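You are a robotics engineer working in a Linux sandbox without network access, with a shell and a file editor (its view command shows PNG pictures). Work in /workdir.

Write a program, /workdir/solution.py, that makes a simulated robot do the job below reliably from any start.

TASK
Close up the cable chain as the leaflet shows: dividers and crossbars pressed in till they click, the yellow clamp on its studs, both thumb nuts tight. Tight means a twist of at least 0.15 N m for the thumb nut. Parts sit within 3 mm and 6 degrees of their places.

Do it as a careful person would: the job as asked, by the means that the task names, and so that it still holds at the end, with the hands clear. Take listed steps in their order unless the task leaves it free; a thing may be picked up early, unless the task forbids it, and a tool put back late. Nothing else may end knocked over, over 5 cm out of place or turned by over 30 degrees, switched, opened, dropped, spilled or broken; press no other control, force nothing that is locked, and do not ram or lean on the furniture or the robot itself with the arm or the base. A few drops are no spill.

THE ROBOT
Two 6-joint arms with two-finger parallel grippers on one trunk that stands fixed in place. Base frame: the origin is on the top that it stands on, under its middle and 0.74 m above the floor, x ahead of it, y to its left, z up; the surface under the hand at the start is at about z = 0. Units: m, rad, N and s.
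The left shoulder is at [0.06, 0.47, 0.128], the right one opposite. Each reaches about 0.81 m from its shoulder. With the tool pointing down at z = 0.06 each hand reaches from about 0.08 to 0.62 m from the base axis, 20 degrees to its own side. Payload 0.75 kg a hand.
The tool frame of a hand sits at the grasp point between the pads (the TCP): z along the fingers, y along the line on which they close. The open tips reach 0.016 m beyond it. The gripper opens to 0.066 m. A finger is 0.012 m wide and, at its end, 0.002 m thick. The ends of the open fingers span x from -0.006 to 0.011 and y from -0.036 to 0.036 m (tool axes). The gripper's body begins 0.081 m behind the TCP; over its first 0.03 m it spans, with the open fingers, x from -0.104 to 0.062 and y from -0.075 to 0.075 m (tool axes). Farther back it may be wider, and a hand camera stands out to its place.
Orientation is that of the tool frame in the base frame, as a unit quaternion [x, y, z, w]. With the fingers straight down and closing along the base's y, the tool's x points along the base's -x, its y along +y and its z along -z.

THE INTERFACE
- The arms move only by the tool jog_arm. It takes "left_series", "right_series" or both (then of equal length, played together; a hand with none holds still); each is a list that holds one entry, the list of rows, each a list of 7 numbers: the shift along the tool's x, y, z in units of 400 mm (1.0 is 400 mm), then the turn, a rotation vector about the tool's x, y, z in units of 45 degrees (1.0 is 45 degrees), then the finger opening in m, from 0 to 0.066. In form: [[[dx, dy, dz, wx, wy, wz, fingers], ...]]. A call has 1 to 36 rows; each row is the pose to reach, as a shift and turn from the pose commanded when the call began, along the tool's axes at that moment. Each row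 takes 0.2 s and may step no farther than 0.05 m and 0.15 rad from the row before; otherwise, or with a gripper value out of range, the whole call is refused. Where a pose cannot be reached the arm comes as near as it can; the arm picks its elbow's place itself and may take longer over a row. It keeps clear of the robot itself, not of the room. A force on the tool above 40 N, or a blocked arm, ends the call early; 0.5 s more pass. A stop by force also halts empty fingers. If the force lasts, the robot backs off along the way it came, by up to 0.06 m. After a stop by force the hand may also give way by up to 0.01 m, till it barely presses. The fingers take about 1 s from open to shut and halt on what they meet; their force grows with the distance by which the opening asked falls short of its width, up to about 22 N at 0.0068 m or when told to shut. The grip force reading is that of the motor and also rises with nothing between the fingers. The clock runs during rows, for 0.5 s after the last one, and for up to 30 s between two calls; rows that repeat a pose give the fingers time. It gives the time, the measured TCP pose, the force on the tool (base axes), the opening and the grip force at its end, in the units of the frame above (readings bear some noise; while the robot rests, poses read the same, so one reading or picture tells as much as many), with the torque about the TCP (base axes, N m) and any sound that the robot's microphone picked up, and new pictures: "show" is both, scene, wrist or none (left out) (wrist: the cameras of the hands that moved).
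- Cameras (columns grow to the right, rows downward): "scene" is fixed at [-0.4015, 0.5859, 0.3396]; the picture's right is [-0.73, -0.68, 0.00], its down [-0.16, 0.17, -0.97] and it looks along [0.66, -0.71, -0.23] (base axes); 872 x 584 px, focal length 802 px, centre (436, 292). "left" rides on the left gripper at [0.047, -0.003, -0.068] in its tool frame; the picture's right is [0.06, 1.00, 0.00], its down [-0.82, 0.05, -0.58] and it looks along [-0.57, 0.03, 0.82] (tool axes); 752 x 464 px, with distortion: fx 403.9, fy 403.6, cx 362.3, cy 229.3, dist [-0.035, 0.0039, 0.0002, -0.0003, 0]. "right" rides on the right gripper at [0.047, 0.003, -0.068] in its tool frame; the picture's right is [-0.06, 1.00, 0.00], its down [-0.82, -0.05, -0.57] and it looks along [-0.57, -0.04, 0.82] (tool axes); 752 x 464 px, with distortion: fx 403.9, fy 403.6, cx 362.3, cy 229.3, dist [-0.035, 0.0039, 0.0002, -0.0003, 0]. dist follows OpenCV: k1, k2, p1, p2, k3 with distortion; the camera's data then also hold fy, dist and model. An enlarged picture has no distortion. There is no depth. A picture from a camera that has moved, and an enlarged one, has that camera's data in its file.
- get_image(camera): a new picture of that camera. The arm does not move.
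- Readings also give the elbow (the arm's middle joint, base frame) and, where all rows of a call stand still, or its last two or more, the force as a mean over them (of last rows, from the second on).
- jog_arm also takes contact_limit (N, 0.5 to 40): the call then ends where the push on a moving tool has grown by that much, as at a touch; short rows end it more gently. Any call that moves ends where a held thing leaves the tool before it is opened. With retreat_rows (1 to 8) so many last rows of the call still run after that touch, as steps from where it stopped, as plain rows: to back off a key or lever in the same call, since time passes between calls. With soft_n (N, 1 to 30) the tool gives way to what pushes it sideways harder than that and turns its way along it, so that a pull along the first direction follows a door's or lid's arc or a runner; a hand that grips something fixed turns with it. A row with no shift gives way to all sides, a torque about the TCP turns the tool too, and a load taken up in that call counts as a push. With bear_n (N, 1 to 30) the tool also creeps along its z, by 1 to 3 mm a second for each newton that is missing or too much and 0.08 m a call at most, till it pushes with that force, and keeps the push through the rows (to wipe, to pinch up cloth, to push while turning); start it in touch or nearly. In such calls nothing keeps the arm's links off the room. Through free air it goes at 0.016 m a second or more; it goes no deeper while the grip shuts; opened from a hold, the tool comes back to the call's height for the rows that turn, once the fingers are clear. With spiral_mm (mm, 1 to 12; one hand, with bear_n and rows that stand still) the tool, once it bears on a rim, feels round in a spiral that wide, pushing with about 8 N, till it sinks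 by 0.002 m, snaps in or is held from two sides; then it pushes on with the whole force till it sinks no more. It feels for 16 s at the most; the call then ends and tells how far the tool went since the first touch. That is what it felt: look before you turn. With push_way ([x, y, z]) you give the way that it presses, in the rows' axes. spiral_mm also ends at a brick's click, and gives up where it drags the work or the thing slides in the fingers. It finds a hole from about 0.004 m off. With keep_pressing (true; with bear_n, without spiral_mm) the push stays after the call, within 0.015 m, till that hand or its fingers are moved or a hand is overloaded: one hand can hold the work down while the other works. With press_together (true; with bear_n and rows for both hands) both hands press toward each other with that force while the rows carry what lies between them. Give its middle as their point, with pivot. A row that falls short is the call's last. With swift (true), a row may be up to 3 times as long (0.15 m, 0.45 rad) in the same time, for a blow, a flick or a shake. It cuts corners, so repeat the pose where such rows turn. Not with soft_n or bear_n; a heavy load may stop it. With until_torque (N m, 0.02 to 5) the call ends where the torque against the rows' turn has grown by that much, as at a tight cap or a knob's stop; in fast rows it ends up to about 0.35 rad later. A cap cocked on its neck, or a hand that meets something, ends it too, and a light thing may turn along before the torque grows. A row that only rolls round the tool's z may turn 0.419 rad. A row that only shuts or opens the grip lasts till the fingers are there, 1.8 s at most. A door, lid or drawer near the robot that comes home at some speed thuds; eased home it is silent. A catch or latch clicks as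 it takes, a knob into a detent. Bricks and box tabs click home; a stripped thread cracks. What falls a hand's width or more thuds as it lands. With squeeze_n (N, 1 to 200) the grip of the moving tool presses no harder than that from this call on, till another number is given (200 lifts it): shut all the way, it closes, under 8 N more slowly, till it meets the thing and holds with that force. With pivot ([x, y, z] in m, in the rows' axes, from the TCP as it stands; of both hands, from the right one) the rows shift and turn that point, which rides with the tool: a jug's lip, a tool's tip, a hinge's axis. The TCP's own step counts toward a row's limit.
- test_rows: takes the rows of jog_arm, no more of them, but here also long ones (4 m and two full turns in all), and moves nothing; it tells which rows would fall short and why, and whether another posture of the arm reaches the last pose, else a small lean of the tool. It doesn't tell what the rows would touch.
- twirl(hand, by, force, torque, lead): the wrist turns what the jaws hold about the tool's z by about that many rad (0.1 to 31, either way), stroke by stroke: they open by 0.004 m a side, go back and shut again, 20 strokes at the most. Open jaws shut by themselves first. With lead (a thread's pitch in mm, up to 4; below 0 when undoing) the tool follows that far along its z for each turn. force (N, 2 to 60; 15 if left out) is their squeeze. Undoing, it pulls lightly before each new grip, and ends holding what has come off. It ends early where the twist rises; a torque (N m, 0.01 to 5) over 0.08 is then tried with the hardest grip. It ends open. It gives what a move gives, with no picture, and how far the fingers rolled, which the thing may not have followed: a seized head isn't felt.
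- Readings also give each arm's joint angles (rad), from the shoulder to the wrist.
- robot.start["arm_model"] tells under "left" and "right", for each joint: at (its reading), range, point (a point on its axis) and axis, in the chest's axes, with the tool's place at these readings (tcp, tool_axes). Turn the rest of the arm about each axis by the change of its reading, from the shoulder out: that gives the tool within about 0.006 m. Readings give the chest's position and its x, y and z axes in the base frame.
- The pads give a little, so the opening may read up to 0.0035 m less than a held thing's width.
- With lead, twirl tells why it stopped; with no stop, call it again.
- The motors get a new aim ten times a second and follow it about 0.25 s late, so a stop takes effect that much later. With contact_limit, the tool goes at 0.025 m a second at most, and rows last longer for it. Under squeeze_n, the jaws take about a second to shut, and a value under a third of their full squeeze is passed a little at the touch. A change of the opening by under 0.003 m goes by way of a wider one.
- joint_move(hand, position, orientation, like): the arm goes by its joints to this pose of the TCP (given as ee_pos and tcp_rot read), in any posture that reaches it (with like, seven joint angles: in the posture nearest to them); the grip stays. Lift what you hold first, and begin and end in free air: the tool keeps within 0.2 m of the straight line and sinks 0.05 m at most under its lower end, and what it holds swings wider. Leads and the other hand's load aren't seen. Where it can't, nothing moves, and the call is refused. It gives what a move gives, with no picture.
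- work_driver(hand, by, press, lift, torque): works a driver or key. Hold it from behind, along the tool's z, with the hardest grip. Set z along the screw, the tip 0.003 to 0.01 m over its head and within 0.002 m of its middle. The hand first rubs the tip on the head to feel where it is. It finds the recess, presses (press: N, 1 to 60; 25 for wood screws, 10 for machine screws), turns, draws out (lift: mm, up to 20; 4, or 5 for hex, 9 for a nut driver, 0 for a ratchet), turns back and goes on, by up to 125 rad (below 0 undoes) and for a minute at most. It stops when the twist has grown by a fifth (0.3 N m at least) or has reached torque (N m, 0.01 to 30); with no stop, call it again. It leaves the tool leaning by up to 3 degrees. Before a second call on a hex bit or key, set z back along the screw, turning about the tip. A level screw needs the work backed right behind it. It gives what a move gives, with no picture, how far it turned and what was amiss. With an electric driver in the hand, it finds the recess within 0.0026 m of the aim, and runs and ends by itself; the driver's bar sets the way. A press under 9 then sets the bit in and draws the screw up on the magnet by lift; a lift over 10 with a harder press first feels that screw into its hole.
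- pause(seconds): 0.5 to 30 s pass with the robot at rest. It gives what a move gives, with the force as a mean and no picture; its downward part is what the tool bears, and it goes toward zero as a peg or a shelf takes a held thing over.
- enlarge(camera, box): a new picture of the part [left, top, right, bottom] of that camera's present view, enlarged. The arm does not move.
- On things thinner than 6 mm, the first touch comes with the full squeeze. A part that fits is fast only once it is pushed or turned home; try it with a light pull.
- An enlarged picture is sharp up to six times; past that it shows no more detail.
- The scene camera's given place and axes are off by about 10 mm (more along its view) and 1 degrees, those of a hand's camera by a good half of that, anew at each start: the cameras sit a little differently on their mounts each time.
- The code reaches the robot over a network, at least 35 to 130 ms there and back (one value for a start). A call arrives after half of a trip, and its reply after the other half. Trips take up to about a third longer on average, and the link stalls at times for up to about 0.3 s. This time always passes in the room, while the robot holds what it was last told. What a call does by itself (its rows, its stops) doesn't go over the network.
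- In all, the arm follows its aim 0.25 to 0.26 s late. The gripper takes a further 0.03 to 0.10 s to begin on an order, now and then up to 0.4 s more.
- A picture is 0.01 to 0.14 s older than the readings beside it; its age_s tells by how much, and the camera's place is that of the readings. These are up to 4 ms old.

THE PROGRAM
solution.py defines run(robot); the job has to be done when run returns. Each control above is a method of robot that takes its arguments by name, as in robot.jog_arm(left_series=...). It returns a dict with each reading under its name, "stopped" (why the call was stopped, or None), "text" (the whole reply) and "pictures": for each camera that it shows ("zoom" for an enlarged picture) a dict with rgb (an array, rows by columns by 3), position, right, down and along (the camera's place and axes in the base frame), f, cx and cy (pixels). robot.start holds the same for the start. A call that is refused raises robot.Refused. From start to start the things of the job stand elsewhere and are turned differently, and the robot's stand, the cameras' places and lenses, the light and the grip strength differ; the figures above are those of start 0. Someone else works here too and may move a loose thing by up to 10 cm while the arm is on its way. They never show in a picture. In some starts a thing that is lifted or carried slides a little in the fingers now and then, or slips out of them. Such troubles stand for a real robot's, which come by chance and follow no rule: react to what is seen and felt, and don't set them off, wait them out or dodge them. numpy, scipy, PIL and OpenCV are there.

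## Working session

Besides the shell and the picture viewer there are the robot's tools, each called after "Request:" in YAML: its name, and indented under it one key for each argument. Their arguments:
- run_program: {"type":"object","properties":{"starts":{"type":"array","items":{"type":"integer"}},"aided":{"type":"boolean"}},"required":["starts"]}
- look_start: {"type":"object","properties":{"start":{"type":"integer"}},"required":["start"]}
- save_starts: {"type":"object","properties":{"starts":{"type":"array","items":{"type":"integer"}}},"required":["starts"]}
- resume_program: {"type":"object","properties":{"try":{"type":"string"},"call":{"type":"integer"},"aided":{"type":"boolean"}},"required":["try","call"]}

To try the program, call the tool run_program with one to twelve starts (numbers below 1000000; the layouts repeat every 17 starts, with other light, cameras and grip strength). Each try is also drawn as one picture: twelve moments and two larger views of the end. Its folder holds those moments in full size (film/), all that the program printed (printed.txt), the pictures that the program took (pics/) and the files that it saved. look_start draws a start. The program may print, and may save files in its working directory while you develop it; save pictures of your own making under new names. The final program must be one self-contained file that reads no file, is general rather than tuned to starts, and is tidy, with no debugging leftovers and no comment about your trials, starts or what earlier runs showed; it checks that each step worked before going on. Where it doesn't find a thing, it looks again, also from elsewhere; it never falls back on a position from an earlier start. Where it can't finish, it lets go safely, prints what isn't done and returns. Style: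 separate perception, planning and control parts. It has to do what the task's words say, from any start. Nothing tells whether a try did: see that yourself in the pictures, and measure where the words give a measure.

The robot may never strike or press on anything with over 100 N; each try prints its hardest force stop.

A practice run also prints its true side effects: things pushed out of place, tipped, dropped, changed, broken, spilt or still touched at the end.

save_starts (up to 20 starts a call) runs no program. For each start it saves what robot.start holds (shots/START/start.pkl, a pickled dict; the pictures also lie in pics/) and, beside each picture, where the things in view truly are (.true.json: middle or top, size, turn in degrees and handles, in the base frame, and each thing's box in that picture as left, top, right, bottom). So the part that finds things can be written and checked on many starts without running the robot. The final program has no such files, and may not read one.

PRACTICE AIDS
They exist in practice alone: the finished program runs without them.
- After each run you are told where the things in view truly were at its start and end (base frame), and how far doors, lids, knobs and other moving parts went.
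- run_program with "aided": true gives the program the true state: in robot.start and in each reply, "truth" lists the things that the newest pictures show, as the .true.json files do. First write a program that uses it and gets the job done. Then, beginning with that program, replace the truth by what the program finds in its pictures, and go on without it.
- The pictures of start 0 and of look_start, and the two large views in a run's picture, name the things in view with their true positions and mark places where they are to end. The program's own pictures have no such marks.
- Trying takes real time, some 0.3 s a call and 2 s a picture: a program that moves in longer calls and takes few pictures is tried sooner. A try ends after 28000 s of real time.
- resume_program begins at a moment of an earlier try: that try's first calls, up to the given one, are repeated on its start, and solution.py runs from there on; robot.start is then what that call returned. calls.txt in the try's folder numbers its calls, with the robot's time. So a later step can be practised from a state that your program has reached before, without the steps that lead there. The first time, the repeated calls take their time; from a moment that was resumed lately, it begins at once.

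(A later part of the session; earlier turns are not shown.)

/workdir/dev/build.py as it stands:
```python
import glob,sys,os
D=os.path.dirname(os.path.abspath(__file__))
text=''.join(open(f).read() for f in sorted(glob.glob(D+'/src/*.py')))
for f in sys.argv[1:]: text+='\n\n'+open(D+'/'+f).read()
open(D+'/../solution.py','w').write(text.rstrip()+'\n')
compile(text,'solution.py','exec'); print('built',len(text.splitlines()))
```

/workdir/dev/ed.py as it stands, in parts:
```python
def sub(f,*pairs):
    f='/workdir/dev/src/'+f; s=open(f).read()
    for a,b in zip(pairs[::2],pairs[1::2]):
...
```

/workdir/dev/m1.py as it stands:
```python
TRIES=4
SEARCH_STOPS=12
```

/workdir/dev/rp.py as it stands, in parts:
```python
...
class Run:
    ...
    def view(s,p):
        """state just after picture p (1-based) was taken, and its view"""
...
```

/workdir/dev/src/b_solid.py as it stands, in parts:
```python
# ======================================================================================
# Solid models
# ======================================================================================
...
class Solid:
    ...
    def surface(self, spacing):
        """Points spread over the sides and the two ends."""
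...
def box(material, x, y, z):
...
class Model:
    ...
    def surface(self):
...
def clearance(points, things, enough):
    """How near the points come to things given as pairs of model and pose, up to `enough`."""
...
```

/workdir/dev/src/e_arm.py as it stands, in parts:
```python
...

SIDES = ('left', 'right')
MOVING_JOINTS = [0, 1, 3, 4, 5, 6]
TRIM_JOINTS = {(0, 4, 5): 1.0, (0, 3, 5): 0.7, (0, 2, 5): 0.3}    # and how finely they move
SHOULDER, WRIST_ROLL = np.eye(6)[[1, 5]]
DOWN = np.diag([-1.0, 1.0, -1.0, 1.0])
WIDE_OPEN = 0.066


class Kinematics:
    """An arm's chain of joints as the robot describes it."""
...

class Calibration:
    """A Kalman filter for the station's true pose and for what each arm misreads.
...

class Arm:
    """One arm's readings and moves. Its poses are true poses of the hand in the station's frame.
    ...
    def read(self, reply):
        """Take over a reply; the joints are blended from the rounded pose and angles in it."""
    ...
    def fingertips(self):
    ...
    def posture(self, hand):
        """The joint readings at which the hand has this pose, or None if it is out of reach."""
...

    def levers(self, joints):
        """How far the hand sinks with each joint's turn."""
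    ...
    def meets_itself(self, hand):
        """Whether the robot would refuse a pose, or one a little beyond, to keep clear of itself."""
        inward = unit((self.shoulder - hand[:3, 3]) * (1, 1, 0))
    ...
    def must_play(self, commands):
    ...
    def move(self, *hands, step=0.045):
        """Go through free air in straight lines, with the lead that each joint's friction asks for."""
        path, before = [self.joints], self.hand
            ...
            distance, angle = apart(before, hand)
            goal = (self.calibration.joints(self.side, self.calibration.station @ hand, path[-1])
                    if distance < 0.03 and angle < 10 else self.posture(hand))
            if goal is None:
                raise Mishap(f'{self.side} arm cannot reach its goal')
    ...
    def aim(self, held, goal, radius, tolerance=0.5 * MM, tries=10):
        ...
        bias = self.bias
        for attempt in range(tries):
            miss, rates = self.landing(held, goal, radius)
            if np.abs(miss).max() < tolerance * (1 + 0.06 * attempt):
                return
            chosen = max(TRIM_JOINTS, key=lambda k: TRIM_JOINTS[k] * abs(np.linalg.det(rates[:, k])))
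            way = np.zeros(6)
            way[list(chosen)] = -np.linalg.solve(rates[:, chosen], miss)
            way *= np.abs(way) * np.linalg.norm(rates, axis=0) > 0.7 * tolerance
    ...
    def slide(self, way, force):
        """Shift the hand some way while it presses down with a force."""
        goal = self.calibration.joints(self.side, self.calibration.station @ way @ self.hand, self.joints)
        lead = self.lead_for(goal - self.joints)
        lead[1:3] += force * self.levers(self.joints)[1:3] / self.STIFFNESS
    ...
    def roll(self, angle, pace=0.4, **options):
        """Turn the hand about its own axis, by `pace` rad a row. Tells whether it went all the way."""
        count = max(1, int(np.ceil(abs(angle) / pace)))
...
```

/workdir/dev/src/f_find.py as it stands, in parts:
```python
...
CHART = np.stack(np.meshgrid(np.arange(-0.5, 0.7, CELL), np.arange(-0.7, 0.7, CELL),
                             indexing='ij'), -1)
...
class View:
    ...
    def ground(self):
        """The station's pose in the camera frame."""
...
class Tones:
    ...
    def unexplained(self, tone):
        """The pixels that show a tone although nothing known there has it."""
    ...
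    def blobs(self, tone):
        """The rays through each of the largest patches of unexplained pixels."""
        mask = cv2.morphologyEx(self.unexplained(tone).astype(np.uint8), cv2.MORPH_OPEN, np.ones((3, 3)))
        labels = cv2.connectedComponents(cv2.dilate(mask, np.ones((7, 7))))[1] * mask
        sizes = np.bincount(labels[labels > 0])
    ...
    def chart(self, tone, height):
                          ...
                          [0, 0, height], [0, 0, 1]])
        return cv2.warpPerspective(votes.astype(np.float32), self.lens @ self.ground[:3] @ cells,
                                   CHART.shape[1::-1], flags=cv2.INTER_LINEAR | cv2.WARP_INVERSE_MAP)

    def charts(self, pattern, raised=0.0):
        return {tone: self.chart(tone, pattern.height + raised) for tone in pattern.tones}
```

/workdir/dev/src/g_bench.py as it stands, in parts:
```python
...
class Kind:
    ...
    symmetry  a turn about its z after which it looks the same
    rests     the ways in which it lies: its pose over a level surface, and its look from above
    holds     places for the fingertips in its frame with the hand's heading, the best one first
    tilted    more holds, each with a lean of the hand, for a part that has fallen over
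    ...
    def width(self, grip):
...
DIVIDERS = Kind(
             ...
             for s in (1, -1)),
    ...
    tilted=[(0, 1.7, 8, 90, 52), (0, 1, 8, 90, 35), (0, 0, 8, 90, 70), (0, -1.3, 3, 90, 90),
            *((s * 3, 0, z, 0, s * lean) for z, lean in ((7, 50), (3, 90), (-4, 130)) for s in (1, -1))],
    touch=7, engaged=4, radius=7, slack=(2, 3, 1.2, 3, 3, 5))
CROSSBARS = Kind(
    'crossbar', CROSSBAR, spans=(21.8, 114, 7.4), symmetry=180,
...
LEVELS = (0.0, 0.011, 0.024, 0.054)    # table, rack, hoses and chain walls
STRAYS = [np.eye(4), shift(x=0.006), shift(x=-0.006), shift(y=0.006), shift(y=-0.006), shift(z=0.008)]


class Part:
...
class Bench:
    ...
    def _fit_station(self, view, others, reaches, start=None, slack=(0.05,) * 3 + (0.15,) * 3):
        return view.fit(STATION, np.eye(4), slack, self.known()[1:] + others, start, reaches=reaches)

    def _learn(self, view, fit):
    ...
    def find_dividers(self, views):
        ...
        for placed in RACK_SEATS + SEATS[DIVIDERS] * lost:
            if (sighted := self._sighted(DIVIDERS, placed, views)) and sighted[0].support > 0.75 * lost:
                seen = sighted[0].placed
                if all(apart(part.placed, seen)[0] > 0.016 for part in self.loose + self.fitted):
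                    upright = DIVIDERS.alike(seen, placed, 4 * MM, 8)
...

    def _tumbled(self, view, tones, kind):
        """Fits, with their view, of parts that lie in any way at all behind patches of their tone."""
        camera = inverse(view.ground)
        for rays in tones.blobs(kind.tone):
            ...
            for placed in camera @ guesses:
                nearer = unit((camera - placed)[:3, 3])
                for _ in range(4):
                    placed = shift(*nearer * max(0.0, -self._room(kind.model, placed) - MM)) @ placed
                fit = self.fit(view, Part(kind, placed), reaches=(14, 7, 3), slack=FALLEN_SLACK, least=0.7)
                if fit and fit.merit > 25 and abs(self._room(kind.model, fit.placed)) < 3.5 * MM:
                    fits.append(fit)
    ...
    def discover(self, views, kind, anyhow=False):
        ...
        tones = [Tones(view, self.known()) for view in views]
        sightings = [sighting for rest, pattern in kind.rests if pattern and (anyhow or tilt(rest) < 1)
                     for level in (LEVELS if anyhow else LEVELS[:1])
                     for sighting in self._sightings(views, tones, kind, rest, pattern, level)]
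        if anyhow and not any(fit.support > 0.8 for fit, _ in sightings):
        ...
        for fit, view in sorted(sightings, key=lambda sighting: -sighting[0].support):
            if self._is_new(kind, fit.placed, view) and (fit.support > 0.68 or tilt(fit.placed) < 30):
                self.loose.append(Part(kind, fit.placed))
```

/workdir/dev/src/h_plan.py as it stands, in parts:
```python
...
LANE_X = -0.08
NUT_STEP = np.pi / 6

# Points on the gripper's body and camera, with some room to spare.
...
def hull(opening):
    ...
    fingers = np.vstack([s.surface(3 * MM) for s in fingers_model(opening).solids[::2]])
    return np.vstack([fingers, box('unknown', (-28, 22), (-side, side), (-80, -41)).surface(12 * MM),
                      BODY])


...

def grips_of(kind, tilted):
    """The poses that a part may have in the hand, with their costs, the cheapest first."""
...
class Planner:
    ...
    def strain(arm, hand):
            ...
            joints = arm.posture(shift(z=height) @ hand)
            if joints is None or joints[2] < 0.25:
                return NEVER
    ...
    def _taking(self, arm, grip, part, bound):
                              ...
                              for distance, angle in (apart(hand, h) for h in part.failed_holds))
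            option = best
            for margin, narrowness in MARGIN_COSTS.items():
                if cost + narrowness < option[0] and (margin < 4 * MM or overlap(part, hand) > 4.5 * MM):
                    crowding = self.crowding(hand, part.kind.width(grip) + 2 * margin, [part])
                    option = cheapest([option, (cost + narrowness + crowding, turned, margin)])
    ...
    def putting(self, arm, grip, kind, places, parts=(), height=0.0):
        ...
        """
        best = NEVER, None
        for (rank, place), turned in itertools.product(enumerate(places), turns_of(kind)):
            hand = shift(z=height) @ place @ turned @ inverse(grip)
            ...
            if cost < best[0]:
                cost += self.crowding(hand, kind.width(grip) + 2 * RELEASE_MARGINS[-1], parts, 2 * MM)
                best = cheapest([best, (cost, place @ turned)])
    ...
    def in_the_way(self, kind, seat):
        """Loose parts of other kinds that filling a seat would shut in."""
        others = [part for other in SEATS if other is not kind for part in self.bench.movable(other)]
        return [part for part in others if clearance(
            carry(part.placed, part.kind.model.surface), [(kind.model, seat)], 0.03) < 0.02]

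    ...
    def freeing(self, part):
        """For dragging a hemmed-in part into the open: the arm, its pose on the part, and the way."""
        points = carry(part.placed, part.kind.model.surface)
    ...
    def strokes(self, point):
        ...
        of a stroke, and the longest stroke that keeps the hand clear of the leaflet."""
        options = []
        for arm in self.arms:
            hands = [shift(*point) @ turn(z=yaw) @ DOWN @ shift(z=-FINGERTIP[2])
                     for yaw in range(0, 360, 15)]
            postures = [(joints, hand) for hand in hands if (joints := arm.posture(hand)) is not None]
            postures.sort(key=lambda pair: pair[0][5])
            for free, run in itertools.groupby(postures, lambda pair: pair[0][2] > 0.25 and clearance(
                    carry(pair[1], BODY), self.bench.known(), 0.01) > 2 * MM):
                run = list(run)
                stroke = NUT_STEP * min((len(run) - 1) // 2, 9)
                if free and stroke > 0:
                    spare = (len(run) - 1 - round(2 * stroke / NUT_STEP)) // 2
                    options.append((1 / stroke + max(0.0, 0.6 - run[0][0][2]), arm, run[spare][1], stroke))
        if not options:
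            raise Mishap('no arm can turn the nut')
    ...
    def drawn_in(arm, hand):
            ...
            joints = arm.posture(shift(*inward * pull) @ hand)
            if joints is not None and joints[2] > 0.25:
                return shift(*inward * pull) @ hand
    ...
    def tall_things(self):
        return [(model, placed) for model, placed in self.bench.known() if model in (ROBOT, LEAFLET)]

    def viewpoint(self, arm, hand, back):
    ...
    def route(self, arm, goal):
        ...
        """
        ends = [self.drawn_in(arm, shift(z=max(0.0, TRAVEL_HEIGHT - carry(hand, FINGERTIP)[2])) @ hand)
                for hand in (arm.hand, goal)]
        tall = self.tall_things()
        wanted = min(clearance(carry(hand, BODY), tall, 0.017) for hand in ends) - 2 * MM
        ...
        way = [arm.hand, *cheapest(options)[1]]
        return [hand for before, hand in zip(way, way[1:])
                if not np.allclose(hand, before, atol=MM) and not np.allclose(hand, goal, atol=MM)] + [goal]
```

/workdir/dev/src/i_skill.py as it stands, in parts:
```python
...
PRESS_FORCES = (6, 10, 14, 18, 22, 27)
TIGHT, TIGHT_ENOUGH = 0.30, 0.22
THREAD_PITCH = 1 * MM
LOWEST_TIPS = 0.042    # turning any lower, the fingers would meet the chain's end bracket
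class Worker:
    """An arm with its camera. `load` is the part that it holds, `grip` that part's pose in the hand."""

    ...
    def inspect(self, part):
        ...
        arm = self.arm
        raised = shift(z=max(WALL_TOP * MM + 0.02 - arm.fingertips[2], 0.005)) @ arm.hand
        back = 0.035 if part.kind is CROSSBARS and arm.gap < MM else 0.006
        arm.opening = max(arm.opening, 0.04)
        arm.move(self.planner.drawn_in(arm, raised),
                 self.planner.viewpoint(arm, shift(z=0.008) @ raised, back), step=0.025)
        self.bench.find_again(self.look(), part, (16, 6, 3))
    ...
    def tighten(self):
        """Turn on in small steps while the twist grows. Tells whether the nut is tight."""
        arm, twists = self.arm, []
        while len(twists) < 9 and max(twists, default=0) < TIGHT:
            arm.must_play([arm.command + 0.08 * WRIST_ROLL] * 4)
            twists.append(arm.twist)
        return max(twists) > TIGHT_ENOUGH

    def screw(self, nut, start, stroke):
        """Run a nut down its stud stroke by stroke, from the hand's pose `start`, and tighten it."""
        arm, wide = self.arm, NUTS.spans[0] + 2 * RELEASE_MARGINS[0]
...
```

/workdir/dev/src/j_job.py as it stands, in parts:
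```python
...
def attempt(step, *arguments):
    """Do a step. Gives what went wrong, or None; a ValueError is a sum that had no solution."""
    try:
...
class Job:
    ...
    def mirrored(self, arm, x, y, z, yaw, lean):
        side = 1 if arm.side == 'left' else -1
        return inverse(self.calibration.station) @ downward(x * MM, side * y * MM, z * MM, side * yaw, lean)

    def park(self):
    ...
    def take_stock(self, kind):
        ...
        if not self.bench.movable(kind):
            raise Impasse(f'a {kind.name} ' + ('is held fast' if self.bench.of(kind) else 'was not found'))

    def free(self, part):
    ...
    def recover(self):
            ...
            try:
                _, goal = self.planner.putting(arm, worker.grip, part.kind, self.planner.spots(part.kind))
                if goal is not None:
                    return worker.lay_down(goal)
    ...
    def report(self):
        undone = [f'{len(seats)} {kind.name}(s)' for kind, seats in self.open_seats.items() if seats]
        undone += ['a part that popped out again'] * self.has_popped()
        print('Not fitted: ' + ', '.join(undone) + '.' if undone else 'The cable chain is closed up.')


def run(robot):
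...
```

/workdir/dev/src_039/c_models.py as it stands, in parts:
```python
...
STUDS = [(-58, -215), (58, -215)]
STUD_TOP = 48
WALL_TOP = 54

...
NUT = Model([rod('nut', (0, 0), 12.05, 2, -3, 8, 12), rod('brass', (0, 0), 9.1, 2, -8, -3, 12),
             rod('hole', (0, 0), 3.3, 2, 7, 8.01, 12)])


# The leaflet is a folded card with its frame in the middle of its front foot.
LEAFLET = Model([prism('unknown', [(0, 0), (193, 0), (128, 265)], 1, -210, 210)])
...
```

```bash
cd /workdir/dev; grep -l -i "crack" ../runs/*/trace.txt; cp -r src src_046; cat > _e.py <<'E'
import os,re
from ed import sub
S='/workdir/dev/src/'
rd=lambda f: open(S+f).read()
def head(t): return '# '+'='*86+'\n# '+t+'\n# '+'='*86+'\n'
arm=rd('e_arm.py')
k0,k1,k2=arm.index('class Kinematics'),arm.index('class Calibration'),arm.index('class Arm:')
kin,cal,rest=arm[k0:k1],arm[k1:k2],arm[k2:]
open(S+'c_models.py','a').write('''
SIDES = ('left', 'right')
MOVING_JOINTS = [0, 1, 3, 4, 5, 6]
DOWN = np.diag([-1.0, 1.0, -1.0, 1.0])
WIDE_OPEN = 0.066


'''+kin)
os.remove(S+'e_arm.py')
open(S+'e_calibration.py','w').write('\n\n'+head('Perception: where the hands truly are, and what the microphone hears')+'\n'+cal.rstrip()+'\n')
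open(S+'i_arm.py','w').write('\n\n'+head('Control: moving a soft arm')+'''
SHOULDER, WRIST_ROLL = np.eye(6)[[1, 5]]
TRIM_JOINTS = {(0, 4, 5): 1.0, (0, 3, 5): 0.7, (0, 2, 5): 0.3}    # and how finely they move


'''+rest)
sub('b_solid.py','# Solid models','# Models: the things on the bench and the robot')
sub('c_models.py','STUD_TOP = 48\n','',"7, 8.01, 12)])\n\n\n# The leaflet","7, 8.01, 12)])\n\n# The leaflet")
sub('i_arm.py',
'"""Whether the robot would refuse a pose, or one a little beyond, to keep clear of itself."""',
'"""Whether the robot, to keep clear of itself, would refuse a pose or one next to it."""',
'"""Go through free air in straight lines, with the lead that each joint\'s friction asks for."""',
'"""Go through free air in straight lines, leading each joint as its friction asks."""',
'''            chosen = max(TRIM_JOINTS, key=lambda k: TRIM_JOINTS[k] * abs(np.linalg.det(rates[:, k])))
''','''            chosen = max(TRIM_JOINTS,
                         key=lambda three: TRIM_JOINTS[three] * abs(np.linalg.det(rates[:, three])))
''',
'''        goal = self.calibration.joints(self.side, self.calibration.station @ way @ self.hand, self.joints)
''','''        goal = self.posture_near(way @ self.hand, self.joints)
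''',
'''            goal = (self.calibration.joints(self.side, self.calibration.station @ hand, path[-1])
                    if distance < 0.03 and angle < 10 else self.posture(hand))
''','''            close = distance < 0.03 and angle < 10
            goal = self.posture_near(hand, path[-1]) if close else self.posture(hand)
''',
'''    def levers(self, joints):''','''    def posture_near(self, hand, joints):
        """The joint readings next to the given ones that bring the hand closest to this pose."""
        return self.calibration.joints(self.side, self.calibration.station @ hand, joints)

    def levers(self, joints):''',
'"""Turn the hand about its own axis, by `pace` rad a row. Tells whether it went all the way."""',
'"""Turn the hand about its own axis, `pace` rad a row. Tells whether it got there."""',
'''        for attempt in range(tries):''','''        for trim in range(tries):''','(1 + 0.06 * attempt)','(1 + 0.06 * trim)')
sub('f_find.py',
'''        mask = cv2.morphologyEx(self.unexplained(tone).astype(np.uint8), cv2.MORPH_OPEN, np.ones((3, 3)))
''','''        mask = self.unexplained(tone).astype(np.uint8)
        mask = cv2.morphologyEx(mask, cv2.MORPH_OPEN, np.ones((3, 3)))
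''',
'''        return cv2.warpPerspective(votes.astype(np.float32), self.lens @ self.ground[:3] @ cells,
                                   CHART.shape[1::-1], flags=cv2.INTER_LINEAR | cv2.WARP_INVERSE_MAP)

    def charts(self, pattern, raised=0.0):
        return {tone: self.chart(tone, pattern.height + raised) for tone in pattern.tones}
''','''        return cv2.warpPerspective(
            votes.astype(np.float32), self.lens @ self.ground[:3] @ cells, CHART.shape[1::-1],
            flags=cv2.INTER_LINEAR | cv2.WARP_INVERSE_MAP)

    def charts(self, pattern):
        return {tone: self.chart(tone, pattern.height) for tone in pattern.tones}
''')
sub('g_bench.py',
'''    rests     the ways in which it lies: its pose over a level surface, and its look from above
''','''    rests     the ways in which it lies, each its pose over a level surface and its pattern, if any
''',
'''            *((s * 3, 0, z, 0, s * lean) for z, lean in ((7, 50), (3, 90), (-4, 130)) for s in (1, -1))],
''','''            *((s * 3, 0, z, 0, s * lean)
              for z, lean in ((7, 50), (3, 90), (-4, 130)) for s in (1, -1))],
''',
'''STRAYS = [np.eye(4), shift(x=0.006), shift(x=-0.006), shift(y=0.006), shift(y=-0.006), shift(z=0.008)]
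''','''STRAYS = [np.eye(4), shift(x=0.006), shift(x=-0.006), shift(y=0.006), shift(y=-0.006),
          shift(z=0.008)]
''',
'''        return view.fit(STATION, np.eye(4), slack, self.known()[1:] + others, start, reaches=reaches)
''','''        others = self.known()[1:] + others
        return view.fit(STATION, np.eye(4), slack, others, start, reaches=reaches)
''',
'''            if (sighted := self._sighted(DIVIDERS, placed, views)) and sighted[0].support > 0.75 * lost:
                seen = sighted[0].placed
''','''            fit, _ = self._sighted(DIVIDERS, placed, views) or (None, None)
            if fit and fit.support > 0.75 * lost:
                seen = fit.placed
''',
'''    def _tumbled(self, view, tones, kind):
        """Fits, with their view, of parts that lie in any way at all behind patches of their tone."""
''','''    def _drawn_out(self, model, placed, eye):
        """A pose moved toward the eye until the thing no longer reaches into what is known."""
        nearer = unit(eye - placed[:3, 3])
        for _ in range(4):
            placed = shift(*nearer * max(0.0, -self._room(model, placed) - MM)) @ placed
        return placed

    def _tumbled(self, view, tones, kind):
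        """Fits, with their view, of parts that lie in any way behind patches of their tone."""
''',
'''                nearer = unit((camera - placed)[:3, 3])
                for _ in range(4):
                    placed = shift(*nearer * max(0.0, -self._room(kind.model, placed) - MM)) @ placed
                fit = self.fit(view, Part(kind, placed), reaches=(14, 7, 3), slack=FALLEN_SLACK, least=0.7)
''','''                part = Part(kind, self._drawn_out(kind.model, placed, camera[:3, 3]))
                fit = self.fit(view, part, reaches=(14, 7, 3), slack=FALLEN_SLACK, least=0.7)
''',
'''        sightings = [sighting for rest, pattern in kind.rests if pattern and (anyhow or tilt(rest) < 1)
''','''        sightings = [sighting for rest, pattern in kind.rests
                     if pattern and (anyhow or tilt(rest) < 1)
''',
'''            if self._is_new(kind, fit.placed, view) and (fit.support > 0.68 or tilt(fit.placed) < 30):
''','''            credible = fit.support > 0.68 or tilt(fit.placed) < 30
            if credible and self._is_new(kind, fit.placed, view):
''')
sub('h_plan.py',
'''    return np.vstack([fingers, box('unknown', (-28, 22), (-side, side), (-80, -41)).surface(12 * MM),
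                      BODY])
''','''    carriers = box('unknown', (-28, 22), (-side, side), (-80, -41)).surface(12 * MM)
    return np.vstack([fingers, carriers, BODY])
''',
'''            option = best
            for margin, narrowness in MARGIN_COSTS.items():
                if cost + narrowness < option[0] and (margin < 4 * MM or overlap(part, hand) > 4.5 * MM):
''','''            option, thin = best, overlap(part, hand) <= 4.5 * MM
            for margin, narrowness in MARGIN_COSTS.items():
                if cost + narrowness < option[0] and (margin < 4 * MM or not thin):
''',
'''        best = NEVER, None
        for (rank, place), turned''','''        best, opening = (NEVER, None), kind.width(grip) + 2 * RELEASE_MARGINS[-1]
        for (rank, place), turned''',
'''self.crowding(hand, kind.width(grip) + 2 * RELEASE_MARGINS[-1], parts, 2 * MM)''','self.crowding(hand, opening, parts, 2 * MM)',
'''        others = [part for other in SEATS if other is not kind for part in self.bench.movable(other)]
''','''        others = [part for other in SEATS if other is not kind
                  for part in self.bench.movable(other)]
''',
'"""For dragging a hemmed-in part into the open: the arm, its pose on the part, and the way."""',
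'"""For dragging a hemmed-in part into the open: the arm, its pose, and the way to go."""',
'''        options = []
        for arm in self.arms:
            hands = [shift(*point) @ turn(z=yaw) @ DOWN @ shift(z=-FINGERTIP[2])
                     for yaw in range(0, 360, 15)]
            postures = [(joints, hand) for hand in hands if (joints := arm.posture(hand)) is not None]
            postures.sort(key=lambda pair: pair[0][5])
            for free, run in itertools.groupby(postures, lambda pair: pair[0][2] > 0.25 and clearance(
                    carry(pair[1], BODY), self.bench.known(), 0.01) > 2 * MM):
                run = list(run)
                stroke = NUT_STEP * min((len(run) - 1) // 2, 9)
                if free and stroke > 0:
                    spare = (len(run) - 1 - round(2 * stroke / NUT_STEP)) // 2
                    options.append((1 / stroke + max(0.0, 0.6 - run[0][0][2]), arm, run[spare][1], stroke))
''','''        def is_free(joints, hand):
            room = clearance(carry(hand, BODY), self.bench.known(), 0.01)
            return joints[2] > STRAIGHT_ELBOW and room > 2 * MM

        hands = [shift(*point) @ turn(z=yaw) @ DOWN @ shift(z=-FINGERTIP[2])
                 for yaw in range(0, 360, 15)]
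        options = []
        for arm in self.arms:
            postures = sorted(((joints, hand) for hand in hands
                               if (joints := arm.posture(hand)) is not None),
                              key=lambda posture: posture[0][5])
            for free, span in itertools.groupby(postures, lambda posture: is_free(*posture)):
                span = list(span)
                facets = min((len(span) - 1) // 2, 9)
                if free and facets:
                    joints, hand = span[(len(span) - 1 - 2 * facets) // 2]
                    stroke = facets * NUT_FACET
                    options.append((1 / stroke + max(0.0, 0.6 - joints[2]), arm, hand, stroke))
''','NUT_STEP = np.pi / 6\n','NUT_FACET = np.pi / 6\nSTRAIGHT_ELBOW = 0.25\n',
'joints is None or joints[2] < 0.25','joints is None or joints[2] < STRAIGHT_ELBOW',
'joints is not None and joints[2] > 0.25','joints is not None and joints[2] > STRAIGHT_ELBOW',
'''        return [(model, placed) for model, placed in self.bench.known() if model in (ROBOT, LEAFLET)]
''','''        return [thing for thing in self.bench.known() if thing[0] in (ROBOT, LEAFLET)]
''',
'''        ends = [self.drawn_in(arm, shift(z=max(0.0, TRAVEL_HEIGHT - carry(hand, FINGERTIP)[2])) @ hand)
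                for hand in (arm.hand, goal)]
''','''        ends = [self.drawn_in(arm, raised(hand, TRAVEL_HEIGHT)) for hand in (arm.hand, goal)]
''',
'''def grips_of(''','''def raised(hand, height):
    """The hand moved up until its fingertips are at least at a height."""
    return shift(z=max(0.0, height - carry(hand, FINGERTIP)[2])) @ hand


def grips_of(''',
'''        return [hand for before, hand in zip(way, way[1:])
                if not np.allclose(hand, before, atol=MM) and not np.allclose(hand, goal, atol=MM)] + [goal]
''','''        return [hand for before, hand in zip(way, way[1:])
                if not any(np.allclose(hand, other, atol=MM) for other in (before, goal))] + [goal]
''')
sub('i_skill.py',
'"""An arm with its camera. `load` is the part that it holds, `grip` that part\'s pose in the hand."""',
'"""An arm with its camera. `load` is the part that it holds, `grip` its pose in the hand."""',
'"""Run a nut down its stud stroke by stroke, from the hand\'s pose `start`, and tighten it."""',
'"""Run a nut down its stud in strokes that begin at the pose `start`, and tighten it."""',
'''        raised = shift(z=max(WALL_TOP * MM + 0.02 - arm.fingertips[2], 0.005)) @ arm.hand
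''','''        above = raised(shift(z=5 * MM) @ arm.hand, WALL_TOP * MM + 0.02)
''','''self.planner.drawn_in(arm, raised),
                 self.planner.viewpoint(arm, shift(z=0.008) @ raised, back)''','''self.planner.drawn_in(arm, above),
                 self.planner.viewpoint(arm, shift(z=0.008) @ above, back)''',
'''        """Turn on in small steps while the twist grows. Tells whether the nut is tight."""
        arm, twists = self.arm, []
        while len(twists) < 9 and max(twists, default=0) < TIGHT:
            arm.must_play([arm.command + 0.08 * WRIST_ROLL] * 4)
            twists.append(arm.twist)
        return max(twists) > TIGHT_ENOUGH
''','''        """Turn on in small steps. Tells whether the nut is tight.

        A weak grip slides before the twist is high; then a lower one and some more steps will do.
        """
        arm, twists = self.arm, []
        while len(twists) < 9 or max(twists) > TIGHT_ENOUGH:
            arm.must_play([arm.command + 0.08 * WRIST_ROLL] * 4)
            twists.append(arm.twist)
            if twists[-1] > TIGHT or max(twists[:-3], default=0) > TIGHT_ENOUGH:
                return True
        return False
''','TIGHT, TIGHT_ENOUGH = 0.30, 0.22\n','TIGHT, TIGHT_ENOUGH = 0.30, 0.22    # N m as read, which includes the friction of the wrist\n')
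sub('j_job.py',
'"""Do a step. Gives what went wrong, or None; a ValueError is a sum that had no solution."""',
'"""Do a step and give what went wrong, or None. Equations without a solution count as such."""',
'''        return inverse(self.calibration.station) @ downward(x * MM, side * y * MM, z * MM, side * yaw, lean)
''','''        hand = downward(x * MM, side * y * MM, z * MM, side * yaw, lean)
        return inverse(self.calibration.station) @ hand
''',
'''            raise Impasse(f'a {kind.name} ' + ('is held fast' if self.bench.of(kind) else 'was not found'))
''','''            trouble = 'cannot be lifted' if self.bench.of(kind) else 'was not found'
            raise Impasse(f'a {kind.name} {trouble}')
''',
'''                _, goal = self.planner.putting(arm, worker.grip, part.kind, self.planner.spots(part.kind))
''','''                spots = self.planner.spots(part.kind)
                _, goal = self.planner.putting(arm, worker.grip, part.kind, spots)
''',
'''        undone = [f'{len(seats)} {kind.name}(s)' for kind, seats in self.open_seats.items() if seats]
        undone += ['a part that popped out again'] * self.has_popped()
        print('Not fitted: ' + ', '.join(undone) + '.' if undone else 'The cable chain is closed up.')
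''','''        undone = [f'{len(seats)} {kind.name}(s)'
                  for kind, seats in self.open_seats.items() if seats]
        undone += ['a part that popped out again'] * self.has_popped()
        print(f'Not fitted: {", ".join(undone)}.' if undone else 'The cable chain is closed up.')
''')
E
python3 _e.py && python3 build.py && awk 'length>100 {print FILENAME":"FNR": "$0}' src/*.py; ls src; grep -n -B3 -A3 "^# ====" ../solution.py | grep -v "^--" | awk -F'[-:]' '{print}' | grep -v "====" | cut -c1-100 | grep -c .; python3 -c "
import sys; sys.path.insert(0,'/workdir'); import solution; print('ok')"; grep -n -A1 "^# ====" ../solution.py | grep "# [A-Z]"; head -12 rp.py
```

```text
built 2319
a_head.py
b_solid.py
c_models.py
d_vision.py
e_calibration.py
f_find.py
g_bench.py
h_plan.py
i_arm.py
i_skill.py
j_job.py
70
ok
28-# Geometry: poses are 4 x 4 matrices
91-# Models: the things on the bench and the robot
339-# Perception: cameras, ray casting and fitting models to pictures
605-# Perception: where the hands truly are, and what the microphone hears
702-# Perception: the hand cameras, and finding things by their colours
929-# Perception: what lies where on the bench
1228-# Planning: grips, routes and viewpoints
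1543-# Control: moving a soft arm
1802-# Control: what one arm can do
2055-# The job
from lay import *
KINDS=list(SEATS)
class FR: pass
_src=open(D+'/spy.py').read(); exec(_src[_src.index('def restore'):_src.index('def keep')])
class Run:
    def __init__(s,name):
        s.dir=glob.glob('/workdir/runs/'+name+'*')[0]; s.n=int(s.dir.split('start')[-1])
        s.snaps=[x for x in pickle.load(open(s.dir+'/snaps.pkl','rb')) if x['tag']=='pic']
        fs=sorted(glob.glob(s.dir+'/pics/*.png')); s.files=fs[len(fs)-len(s.snaps):]
        R=FR(); R.start=pickle.load(open(f'/workdir/shots/{s.n%17}/start.pkl','rb')); s.job=Job(R)
    def view(s,p):
        """state just after picture p (1-based) was taken, and its view"""
```

```bash
cd /workdir/dev; python3 sl.py | grep -v "^04[0-57-8]" | cut -c1-230; python3 build.py spy.py m1.py
```

```text
032_start120 div#2:[ 0  0 -1  1 10 -1] div#2:[  0   0   1   0 -10   1] div#5:[ 0  0  1  0 -5 -1] div#8:[-2  0 -1 -1 -8  0] div#8:[-2  0 -4  0  1 -1]
032_start121 div#4:[ 2  0 -2  0  5  0] div#5:[-1  0  1  0  9  0]
032_start125 div#2:[-2  0 -3  0  1  1] div#3:[-1  0  3  0  1  1] div#4:[-1  0  0  0  7  2] div#4:[ 0  0  1  1 -8  0] div#5:[-3  0 -1  0  6  1]
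033_start137 cro#7:[0 1 3 2 0 0]
033_start138 div#3:[-4  0 -2 -1  1  0] div#3:[ -2   0  -3   0 -10  -1] div#3:[ 2 -1 -9  1  8  0] cro#10:[ 0  0 -3  3  0  0]
033_start145 div#6:[0 0 3 0 0 0]
035_start154 cro#13:[  0   0   2 -17  -1   0]
035_start155 cro#11:[ 0 -2 -8  2  0  0] cro#13:[  0 -10  -8  -2   0   0]
035_start158 cro#8:OUT cro#10:OUT
035_start160 div#4:[ 0  0 -3  0  0  0]
035_start161 thu#14:OUT thu#15:OUT thu#17:OUT thu#17:OUT
035_start162 thu#16:OUT thu#17:OUT
035_start169 div#2:[ 0  0 -3  0  0  0] div#4:[ 0  0 -3  0  1  0] div#6:[ 0  0 -3  0 -1  0] cro#10:[  0   2   2 -16   0   1] cro#10:[0 0 1 4 0 0]
037_start173 cro#7:[ 0  0 -2  4  0  0] cro#10:[ 0  0 -2  4  0  0] thu#15:OUT
037_start179 div#6:[0 0 6 0 1 0]
037_start186 div#6:[ 0  0 -3  0  0  0] cro#8:OUT cro#11:[  0  -6   2 -17   0   0] cro#11:[  1   5  14 -24   1   2] cro#11:[ 0  0 -3 12  0 -1] cro#11:[ 0  0  2 -6  0  0] cro#11:[ 0  1 -2  5  0  0]
038_start190 cro#11:[ 0  0  2 -4  0  0] cro#13:[0 5 0 0 0 0]
039_start204 cro#7:OUT cla#14:OUT thu#15:OUT thu#15:OUT thu#15:OUT thu#15:OUT thu#15:OUT
039_start208 cro#7:OUT cro#14:[ -1   1  10 -20   0   3] cro#14:[  0   5   0 -12   0   0] cro#14:[ 1 -2 -7 -5 -1 -3]
046_start214 div#2:[ 0  0 -5  0  1  0] cro#12:[ 0  0  2 -5  0  0] cro#14:[ 0  4  0  0 -1  0]
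046_start216 div#2:[ 0  0 -4  0  1  0] div#5:[ 0  0 -3  0  0  0]
046_start221 cla#13:OUT thu#15:OUT thu#15:OUT
built 2415
```

Request:
run_program:
  starts: [217,218,219,220,222,223,224,225]

```text
start 217: the program ran to its end; ended at 569 s after 351 calls; force stops 0; side effects: none; picture: runs/049_start217/film.png
truly, at the start (base frame, m): hose clamp middle [0.354, -0.321, 0.009], turned -51.0 degrees; hose divider middle [0.205, 0.135, 0.026], turned 0.0 degrees; hose divider middle [0.205, 0.091, 0.026], turned 0.0 degrees; hose divider middle [0.205, 0.047, 0.026], turned 0.0 degrees; hose divider middle [0.205, 0.003, 0.026], turned 0.0 degrees; hose divider middle [0.205, -0.041, 0.026], turned 0.0 degrees; hose divider middle [0.205, -0.085, 0.026], turned 0.0 degrees; crossbar middle [0.175, 0.278, 0.008], turned 22.0 degrees; crossbar middle [0.248, 0.358, 0.012], turned 0.0 degrees; crossbar middle [0.286, 0.354, 0.012], turned 0.0 degrees; crossbar middle [0.352, 0.358, 0.012], turned -1.0 degrees; crossbar middle [0.53, 0.219, 0.004], turned -4.0 degrees; thumb nut middle [0.261, -0.256, 0.008], turned 166.0 degrees; thumb nut middle [0.072, -0.087, 0.008], turned 166.0 degrees; cable chain leaflet middle [0.59, -0.071, 0.133], turned -89.0 degrees
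truly, at the end (base frame, m): hose clamp middle [0.354, -0.321, 0.009], turned -51.0 degrees; hose divider middle [0.372, 0.115, 0.023], turned -90.0 degrees; hose divider middle [0.338, 0.115, 0.023], turned -91.0 degrees; hose divider middle [0.338, -0.125, 0.023], turned -90.0 degrees; hose divider middle [0.372, -0.005, 0.023], turned 90.0 degrees; hose divider middle [0.338, -0.005, 0.023], turned 90.0 degrees; hose divider middle [0.372, -0.125, 0.023], turned 90.0 degrees; crossbar middle [0.176, 0.282, 0.011], turned 20.0 degrees; crossbar middle [0.355, 0.055, 0.05], turned -90.0 degrees; crossbar middle [0.355, -0.125, 0.05], turned 90.0 degrees; crossbar middle [0.355, -0.005, 0.05], turned 90.0 degrees; crossbar middle [0.355, -0.065, 0.05], turned 90.0 degrees; thumb nut middle [0.261, -0.256, 0.008], turned 166.0 degrees; thumb nut middle [0.072, -0.087, 0.008], turned 166.0 degrees
missed the crossbar
a crossbar is not where it was
a crossbar is not where it was
a crossbar is not where it was
Not fitted: 1 crossbar(s), 1 clamp(s), 2 thumb nut(s).
calls 351 pics 73 cpu 125

start 218: the program ran to its end; ended at 810 s after 506 calls; force stops 0; side effects: none; picture: runs/049_start218/film.png
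truly, at the start (base frame, m): hose clamp middle [0.135, -0.265, 0.009], turned -175.0 degrees; hose divider middle [0.255, 0.035, 0.026], turned 0.0 degrees; hose divider middle [0.255, -0.009, 0.026], turned 0.0 degrees; hose divider middle [0.255, -0.053, 0.026], turned 0.0 degrees; hose divider middle [0.255, -0.097, 0.026], turned 0.0 degrees; hose divider middle [0.255, -0.141, 0.026], turned 0.0 degrees; hose divider middle [0.255, -0.185, 0.026], turned 0.0 degrees; crossbar middle [0.218, 0.173, 0.004], turned 27.0 degrees; crossbar middle [0.298, 0.258, 0.012], turned 0.0 degrees; crossbar middle [0.35, 0.252, 0.012], turned 1.0 degrees; crossbar middle [0.402, 0.258, 0.012], turned -1.0 degrees; crossbar middle [0.539, 0.203, 0.004], turned 14.0 degrees; thumb nut middle [0.374, -0.464, 0.008], turned 135.0 degrees; thumb nut middle [0.178, -0.124, 0.008], turned 106.0 degrees; cable chain leaflet middle [0.634, -0.1, 0.133], turned -84.0 degrees
truly, at the end (base frame, m): hose clamp middle [0.406, -0.29, 0.025], turned 90.0 degrees; hose divider middle [0.422, 0.015, 0.023], turned -90.0 degrees; hose divider middle [0.388, 0.015, 0.023], turned 90.0 degrees; hose divider middle [0.388, -0.225, 0.023], turned -90.0 degrees; hose divider middle [0.422, -0.105, 0.023], turned 90.0 degrees; hose divider middle [0.388, -0.105, 0.023], turned -90.0 degrees; hose divider middle [0.422, -0.225, 0.023], turned -90.0 degrees; crossbar middle [0.405, -0.225, 0.05], turned -90.0 degrees; crossbar middle [0.405, -0.165, 0.05], turned -90.0 degrees; crossbar middle [0.405, -0.105, 0.05], turned 90.0 degrees; crossbar middle [0.405, 0.015, 0.05], turned -90.0 degrees; crossbar middle [0.405, -0.045, 0.05], turned 90.0 degrees; thumb nut middle [0.347, -0.29,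 0.042], turned 174.0 degrees; thumb nut middle [0.463, -0.29, 0.042], turned 54.0 degrees
The cable chain is closed up.
calls 506 pics 89 cpu 85

start 219: the program ran to its end; ended at 881 s after 613 calls; force stops 0; side effects: none; picture: runs/049_start219/film.png
truly, at the start (base frame, m): hose clamp middle [0.21, -0.258, 0.009], turned -75.0 degrees; hose divider middle [0.255, 0.135, 0.026], turned 0.0 degrees; hose divider middle [0.255, 0.091, 0.026], turned 0.0 degrees; hose divider middle [0.255, 0.047, 0.026], turned 0.0 degrees; hose divider middle [0.255, 0.003, 0.026], turned 0.0 degrees; hose divider middle [0.255, -0.041, 0.026], turned 0.0 degrees; hose divider middle [0.255, -0.085, 0.026], turned 0.0 degrees; crossbar middle [0.244, 0.281, 0.009], turned 10.0 degrees; crossbar middle [0.298, 0.358, 0.012], turned 0.0 degrees; crossbar middle [0.35, 0.352, 0.012], turned 1.0 degrees; crossbar middle [0.402, 0.358, 0.012], turned -1.0 degrees; crossbar middle [0.576, 0.316, 0.004], turned -12.0 degrees; thumb nut middle [0.319, -0.004, 0.008], turned 50.0 degrees; thumb nut middle [0.456, -0.356, 0.008], turned 102.0 degrees; cable chain leaflet middle [0.62, 0.016, 0.133], turned -91.0 degrees
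truly, at the end (base frame, m): hose clamp middle [0.405, -0.19, 0.025], turned 90.0 degrees; hose divider middle [0.422, 0.115, 0.023], turned -90.0 degrees; hose divider middle [0.388, 0.115, 0.023], turned -90.0 degrees; hose divider middle [0.388, -0.125, 0.023], turned -90.0 degrees; hose divider middle [0.422, -0.005, 0.023], turned 90.0 degrees; hose divider middle [0.388, -0.005, 0.023], turned -90.0 degrees; hose divider middle [0.422, -0.125, 0.023], turned 90.0 degrees; crossbar middle [0.405, -0.125, 0.05], turned -90.0 degrees; crossbar middle [0.405, -0.065, 0.05], turned -90.0 degrees; crossbar middle [0.405, -0.005, 0.05], turned 90.0 degrees; crossbar middle [0.405, 0.055, 0.05], turned -90.0 degrees; crossbar middle [0.405, 0.115, 0.05], turned 90.0 degrees; thumb nut middle [0.347, -0.19, 0.042], turned -68.0 degrees; thumb nut middle [0.463, -0.19, 0.042], turned 21.0 degrees
the crossbar does not go in
The cable chain is closed up.
calls 613 pics 97 cpu 89

start 220: the program ran to its end; ended at 517 s after 411 calls; force stops 0; side effects: none; picture: runs/049_start220/film.png
truly, at the start (base frame, m): hose clamp middle [0.446, -0.299, 0.009], turned -160.0 degrees; hose divider middle [0.155, 0.185, 0.026], turned 0.0 degrees; hose divider middle [0.155, 0.141, 0.026], turned 0.0 degrees; hose divider middle [0.155, 0.097, 0.026], turned 0.0 degrees; hose divider middle [0.155, 0.053, 0.026], turned 0.0 degrees; hose divider middle [0.155, 0.009, 0.026], turned 0.0 degrees; hose divider middle [0.155, -0.035, 0.026], turned 0.0 degrees; crossbar middle [0.072, 0.318, 0.004], turned 24.0 degrees; crossbar middle [0.198, 0.408, 0.012], turned 0.0 degrees; crossbar middle [0.242, 0.403, 0.012], turned 1.0 degrees; crossbar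 middle [0.302, 0.408, 0.012], turned -1.0 degrees; crossbar middle [0.423, 0.367, 0.004], turned -13.0 degrees; thumb nut middle [0.37, -0.235, 0.008], turned 99.0 degrees; thumb nut middle [0.394, -0.027, 0.008], turned -125.0 degrees; cable chain leaflet middle [0.55, 0.009, 0.133], turned -89.0 degrees
truly, at the end (base frame, m): hose clamp middle [0.446, -0.299, 0.009], turned -160.0 degrees; hose divider middle [0.322, 0.165, 0.023], turned -90.0 degrees; hose divider middle [0.288, 0.165, 0.023], turned 90.0 degrees; hose divider middle [0.288, -0.075, 0.023], turned -90.0 degrees; hose divider middle [0.322, 0.045, 0.023], turned -90.0 degrees; hose divider middle [0.288, 0.045, 0.023], turned 89.0 degrees; hose divider middle [0.322, -0.075, 0.023], turned 90.0 degrees; crossbar middle [0.305, 0.165, 0.05], turned -90.0 degrees; crossbar middle [0.198, 0.408, 0.012], turned 0.0 degrees; crossbar middle [0.305, 0.045, 0.05], turned -90.0 degrees; crossbar middle [0.305, -0.015, 0.05], turned -90.0 degrees; crossbar middle [0.305, -0.075, 0.05], turned 90.0 degrees; thumb nut middle [0.37, -0.235, 0.008], turned 99.0 degrees
left arm is held up
left arm is held up
left arm is held up
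left arm is held up
left arm is held up
left arm is held up
left arm refused a move: row 1 steps farther than a row can; nothing moved
Not fitted: 1 crossbar(s), 1 clamp(s), 2 thumb nut(s).
calls 410 pics 71 cpu 67

start 222: the program ran to its end; ended at 867 s after 597 calls; force stops 0; side effects: none; picture: runs/049_start222/film.png
truly, at the start (base frame, m): hose clamp middle [0.099, -0.282, 0.009], turned -81.0 degrees; hose divider middle [0.205, 0.135, 0.026], turned 0.0 degrees; hose divider middle [0.205, 0.091, 0.026], turned 0.0 degrees; hose divider middle [0.205, 0.047, 0.026], turned 0.0 degrees; hose divider middle [0.205, 0.003, 0.026], turned 0.0 degrees; hose divider middle [0.205, -0.041, 0.026], turned 0.0 degrees; hose divider middle [0.205, -0.085, 0.026], turned 0.0 degrees; crossbar middle [0.139, 0.337, 0.004], turned 14.0 degrees; crossbar middle [0.248, 0.358, 0.012], turned 0.0 degrees; crossbar middle [0.3, 0.352, 0.012], turned 1.0 degrees; crossbar middle [0.467, 0.308, 0.004], turned -27.0 degrees; crossbar middle [0.392, 0.355, 0.012], turned -2.0 degrees; thumb nut middle [0.382, -0.298, 0.008], turned 81.0 degrees; thumb nut middle [0.27, -0.269, 0.008], turned -156.0 degrees; cable chain leaflet middle [0.558, -0.044, 0.133], turned -90.0 degrees
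truly, at the end (base frame, m): hose clamp middle [0.355, -0.191, 0.025], turned -90.0 degrees; hose divider middle [0.372, 0.115, 0.023], turned -91.0 degrees; hose divider middle [0.338, 0.115, 0.023], turned 90.0 degrees; hose divider middle [0.338, -0.125, 0.023], turned 90.0 degrees; hose divider middle [0.372, -0.005, 0.023], turned 90.0 degrees; hose divider middle [0.338, -0.005, 0.023], turned 90.0 degrees; hose divider middle [0.372, -0.125, 0.023], turned 90.0 degrees; crossbar middle [0.355, 0.115, 0.05], turned 90.0 degrees; crossbar middle [0.355, 0.055, 0.05], turned -90.0 degrees; crossbar middle [0.355, -0.125, 0.05], turned -90.0 degrees; crossbar middle [0.355, -0.065, 0.05], turned 90.0 degrees; crossbar middle [0.355, -0.005, 0.05], turned 90.0 degrees; thumb nut middle [0.413, -0.19, 0.042], turned 23.0 degrees; thumb nut middle [0.297, -0.19, 0.042], turned 85.0 degrees
a crossbar is not where it was
left arm is held up
the crossbar does not go in
The cable chain is closed up.
calls 597 pics 91 cpu 91

start 223: the program ran to its end; ended at 992 s after 644 calls; force stops 0; side effects: none; picture: runs/049_start223/film.png
truly, at the start (base frame, m): hose clamp middle [0.102, -0.281, 0.009], turned -128.0 degrees; hose divider middle [0.155, 0.085, 0.026], turned 0.0 degrees; hose divider middle [0.155, 0.041, 0.026], turned 0.0 degrees; hose divider middle [0.155, -0.003, 0.026], turned 0.0 degrees; hose divider middle [0.155, -0.047, 0.026], turned 0.0 degrees; hose divider middle [0.155, -0.091, 0.026], turned 0.0 degrees; hose divider middle [0.155, -0.135, 0.026], turned 0.0 degrees; crossbar middle [0.085, 0.262, 0.004], turned 25.0 degrees; crossbar middle [0.198, 0.308, 0.012], turned 0.0 degrees; crossbar middle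 [0.25, 0.302, 0.012], turned 1.0 degrees; crossbar middle [0.302, 0.308, 0.012], turned -1.0 degrees; crossbar middle [0.424, 0.336, 0.004], turned 1.0 degrees; thumb nut middle [0.308, -0.37, 0.008], turned -35.0 degrees; thumb nut middle [0.213, -0.124, 0.008], turned -129.0 degrees; cable chain leaflet middle [0.526, -0.025, 0.133], turned -88.0 degrees
truly, at the end (base frame, m): hose clamp middle [0.305, -0.24, 0.025], turned -90.0 degrees; hose divider middle [0.322, 0.065, 0.023], turned -90.0 degrees; hose divider middle [0.288, 0.065, 0.023], turned 90.0 degrees; hose divider middle [0.288, -0.175, 0.023], turned 90.0 degrees; hose divider middle [0.322, -0.055, 0.023], turned 90.0 degrees; hose divider middle [0.288, -0.055, 0.023], turned -89.0 degrees; hose divider middle [0.322, -0.175, 0.023], turned -91.0 degrees; crossbar middle [0.305, 0.065, 0.05], turned 90.0 degrees; crossbar middle [0.305, 0.005, 0.05], turned -90.0 degrees; crossbar middle [0.305, -0.115, 0.05], turned 90.0 degrees; crossbar middle [0.305, -0.175, 0.05], turned -90.0 degrees; crossbar middle [0.305, -0.055, 0.05], turned 90.0 degrees; thumb nut middle [0.363, -0.24, 0.042], turned -134.0 degrees; thumb nut middle [0.247, -0.24, 0.042], turned 113.0 degrees
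the crossbar does not go in
a crossbar is not where it was
right arm stopped in row 9 (right hand): the held thing left the tool; the commanded pose is now the measured one
The cable chain is closed up.
calls 644 pics 103 cpu 118

start 224: the program ran to its end; ended at 794 s after 533 calls; force stops 0; side effects: none; picture: runs/049_start224/film.png
truly, at the start (base frame, m): hose clamp middle [0.388, -0.376, 0.009], turned -56.0 degrees; hose divider middle [0.255, 0.135, 0.026], turned 0.0 degrees; hose divider middle [0.255, 0.091, 0.026], turned 0.0 degrees; hose divider middle [0.255, 0.047, 0.026], turned 0.0 degrees; hose divider middle [0.255, 0.003, 0.026], turned 0.0 degrees; hose divider middle [0.255, -0.041, 0.026], turned 0.0 degrees; hose divider middle [0.255, -0.085, 0.026], turned 0.0 degrees; crossbar middle [0.175, 0.319, 0.004], turned -36.0 degrees; crossbar middle [0.298, 0.358, 0.012], turned 0.0 degrees; crossbar middle [0.34, 0.355, 0.012], turned 2.0 degrees; crossbar middle [0.402, 0.358, 0.012], turned -1.0 degrees; crossbar middle [0.541, 0.312, 0.004], turned 9.0 degrees; thumb nut middle [0.136, 0.046, 0.008], turned -122.0 degrees; thumb nut middle [0.162, -0.077, 0.008], turned 117.0 degrees; cable chain leaflet middle [0.607, -0.024, 0.133], turned -92.0 degrees
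truly, at the end (base frame, m): hose clamp middle [0.405, -0.19, 0.025], turned 90.0 degrees; hose divider middle [0.422, 0.115, 0.023], turned -90.0 degrees; hose divider middle [0.388, 0.115, 0.023], turned -90.0 degrees; hose divider middle [0.388, -0.125, 0.023], turned -90.0 degrees; hose divider middle [0.422, -0.005, 0.023], turned 90.0 degrees; hose divider middle [0.388, -0.005, 0.023], turned -90.0 degrees; hose divider middle [0.422, -0.125, 0.023], turned -90.0 degrees; crossbar middle [0.405, 0.115, 0.05], turned -90.0 degrees; crossbar middle [0.405, -0.125, 0.05], turned 90.0 degrees; crossbar middle [0.405, -0.065, 0.05], turned 90.0 degrees; crossbar middle [0.405, 0.055, 0.05], turned -90.0 degrees; crossbar middle [0.405, -0.005, 0.05], turned 90.0 degrees; thumb nut middle [0.463, -0.19, 0.042], turned -162.0 degrees; thumb nut middle [0.347, -0.19, 0.042], turned -3.0 degrees
The cable chain is closed up.
calls 533 pics 86 cpu 82

start 225: the program ran to its end; ended at 576 s after 419 calls; force stops 0; side effects: none; picture: runs/049_start225/film.png
truly, at the start (base frame, m): hose clamp middle [0.427, -0.059, 0.009], turned 0.0 degrees; hose divider middle [0.205, 0.135, 0.026], turned 0.0 degrees; hose divider middle [0.205, 0.091, 0.026], turned 0.0 degrees; hose divider middle [0.205, 0.047, 0.026], turned 0.0 degrees; hose divider middle [0.205, 0.003, 0.026], turned 0.0 degrees; hose divider middle [0.205, -0.041, 0.026], turned 0.0 degrees; hose divider middle [0.205, -0.085, 0.026], turned 0.0 degrees; crossbar middle [0.126, 0.343, 0.004], turned 11.0 degrees; crossbar middle [0.259, 0.356, 0.012], turned 0.0 degrees; crossbar middle [0.306, 0.356, 0.012], turned -2.0 degrees; crossbar middle [0.352, 0.358, 0.012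], turned -1.0 degrees; crossbar middle [0.476, 0.34, 0.004], turned -10.0 degrees; thumb nut middle [0.118, -0.039, 0.008], turned -16.0 degrees; cable chain leaflet middle [0.591, -0.024, 0.133], turned -90.0 degrees
truly, at the end (base frame, m): hose divider middle [0.372, 0.115, 0.023], turned -90.0 degrees; hose divider middle [0.338, 0.115, 0.023], turned 90.0 degrees; hose divider middle [0.372, -0.005, 0.023], turned 90.0 degrees; hose divider middle [0.338, -0.005, 0.023], turned -90.0 degrees; hose divider middle [0.372, -0.125, 0.023], turned 90.0 degrees; crossbar middle [0.354, 0.115, 0.05], turned -90.0 degrees; crossbar middle [0.355, 0.055, 0.05], turned -90.0 degrees; crossbar middle [0.355, -0.125, 0.05], turned -90.0 degrees; crossbar middle [0.355, -0.005, 0.05], turned 90.0 degrees; thumb nut middle [0.292, -0.293, 0.008], turned -153.0 degrees; thumb nut middle [0.118, -0.039, 0.008], turned -16.0 degrees
cannot see the crossbar in the fingers
left arm stopped in row 7 (left hand): the held thing left the tool; the commanded pose is now the measured one
missed the crossbar
missed the crossbar
the crossbar does not go home
Not fitted: 1 crossbar(s), 1 clamp(s), 2 thumb nut(s).
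calls 419 pics 80 cpu 88
```

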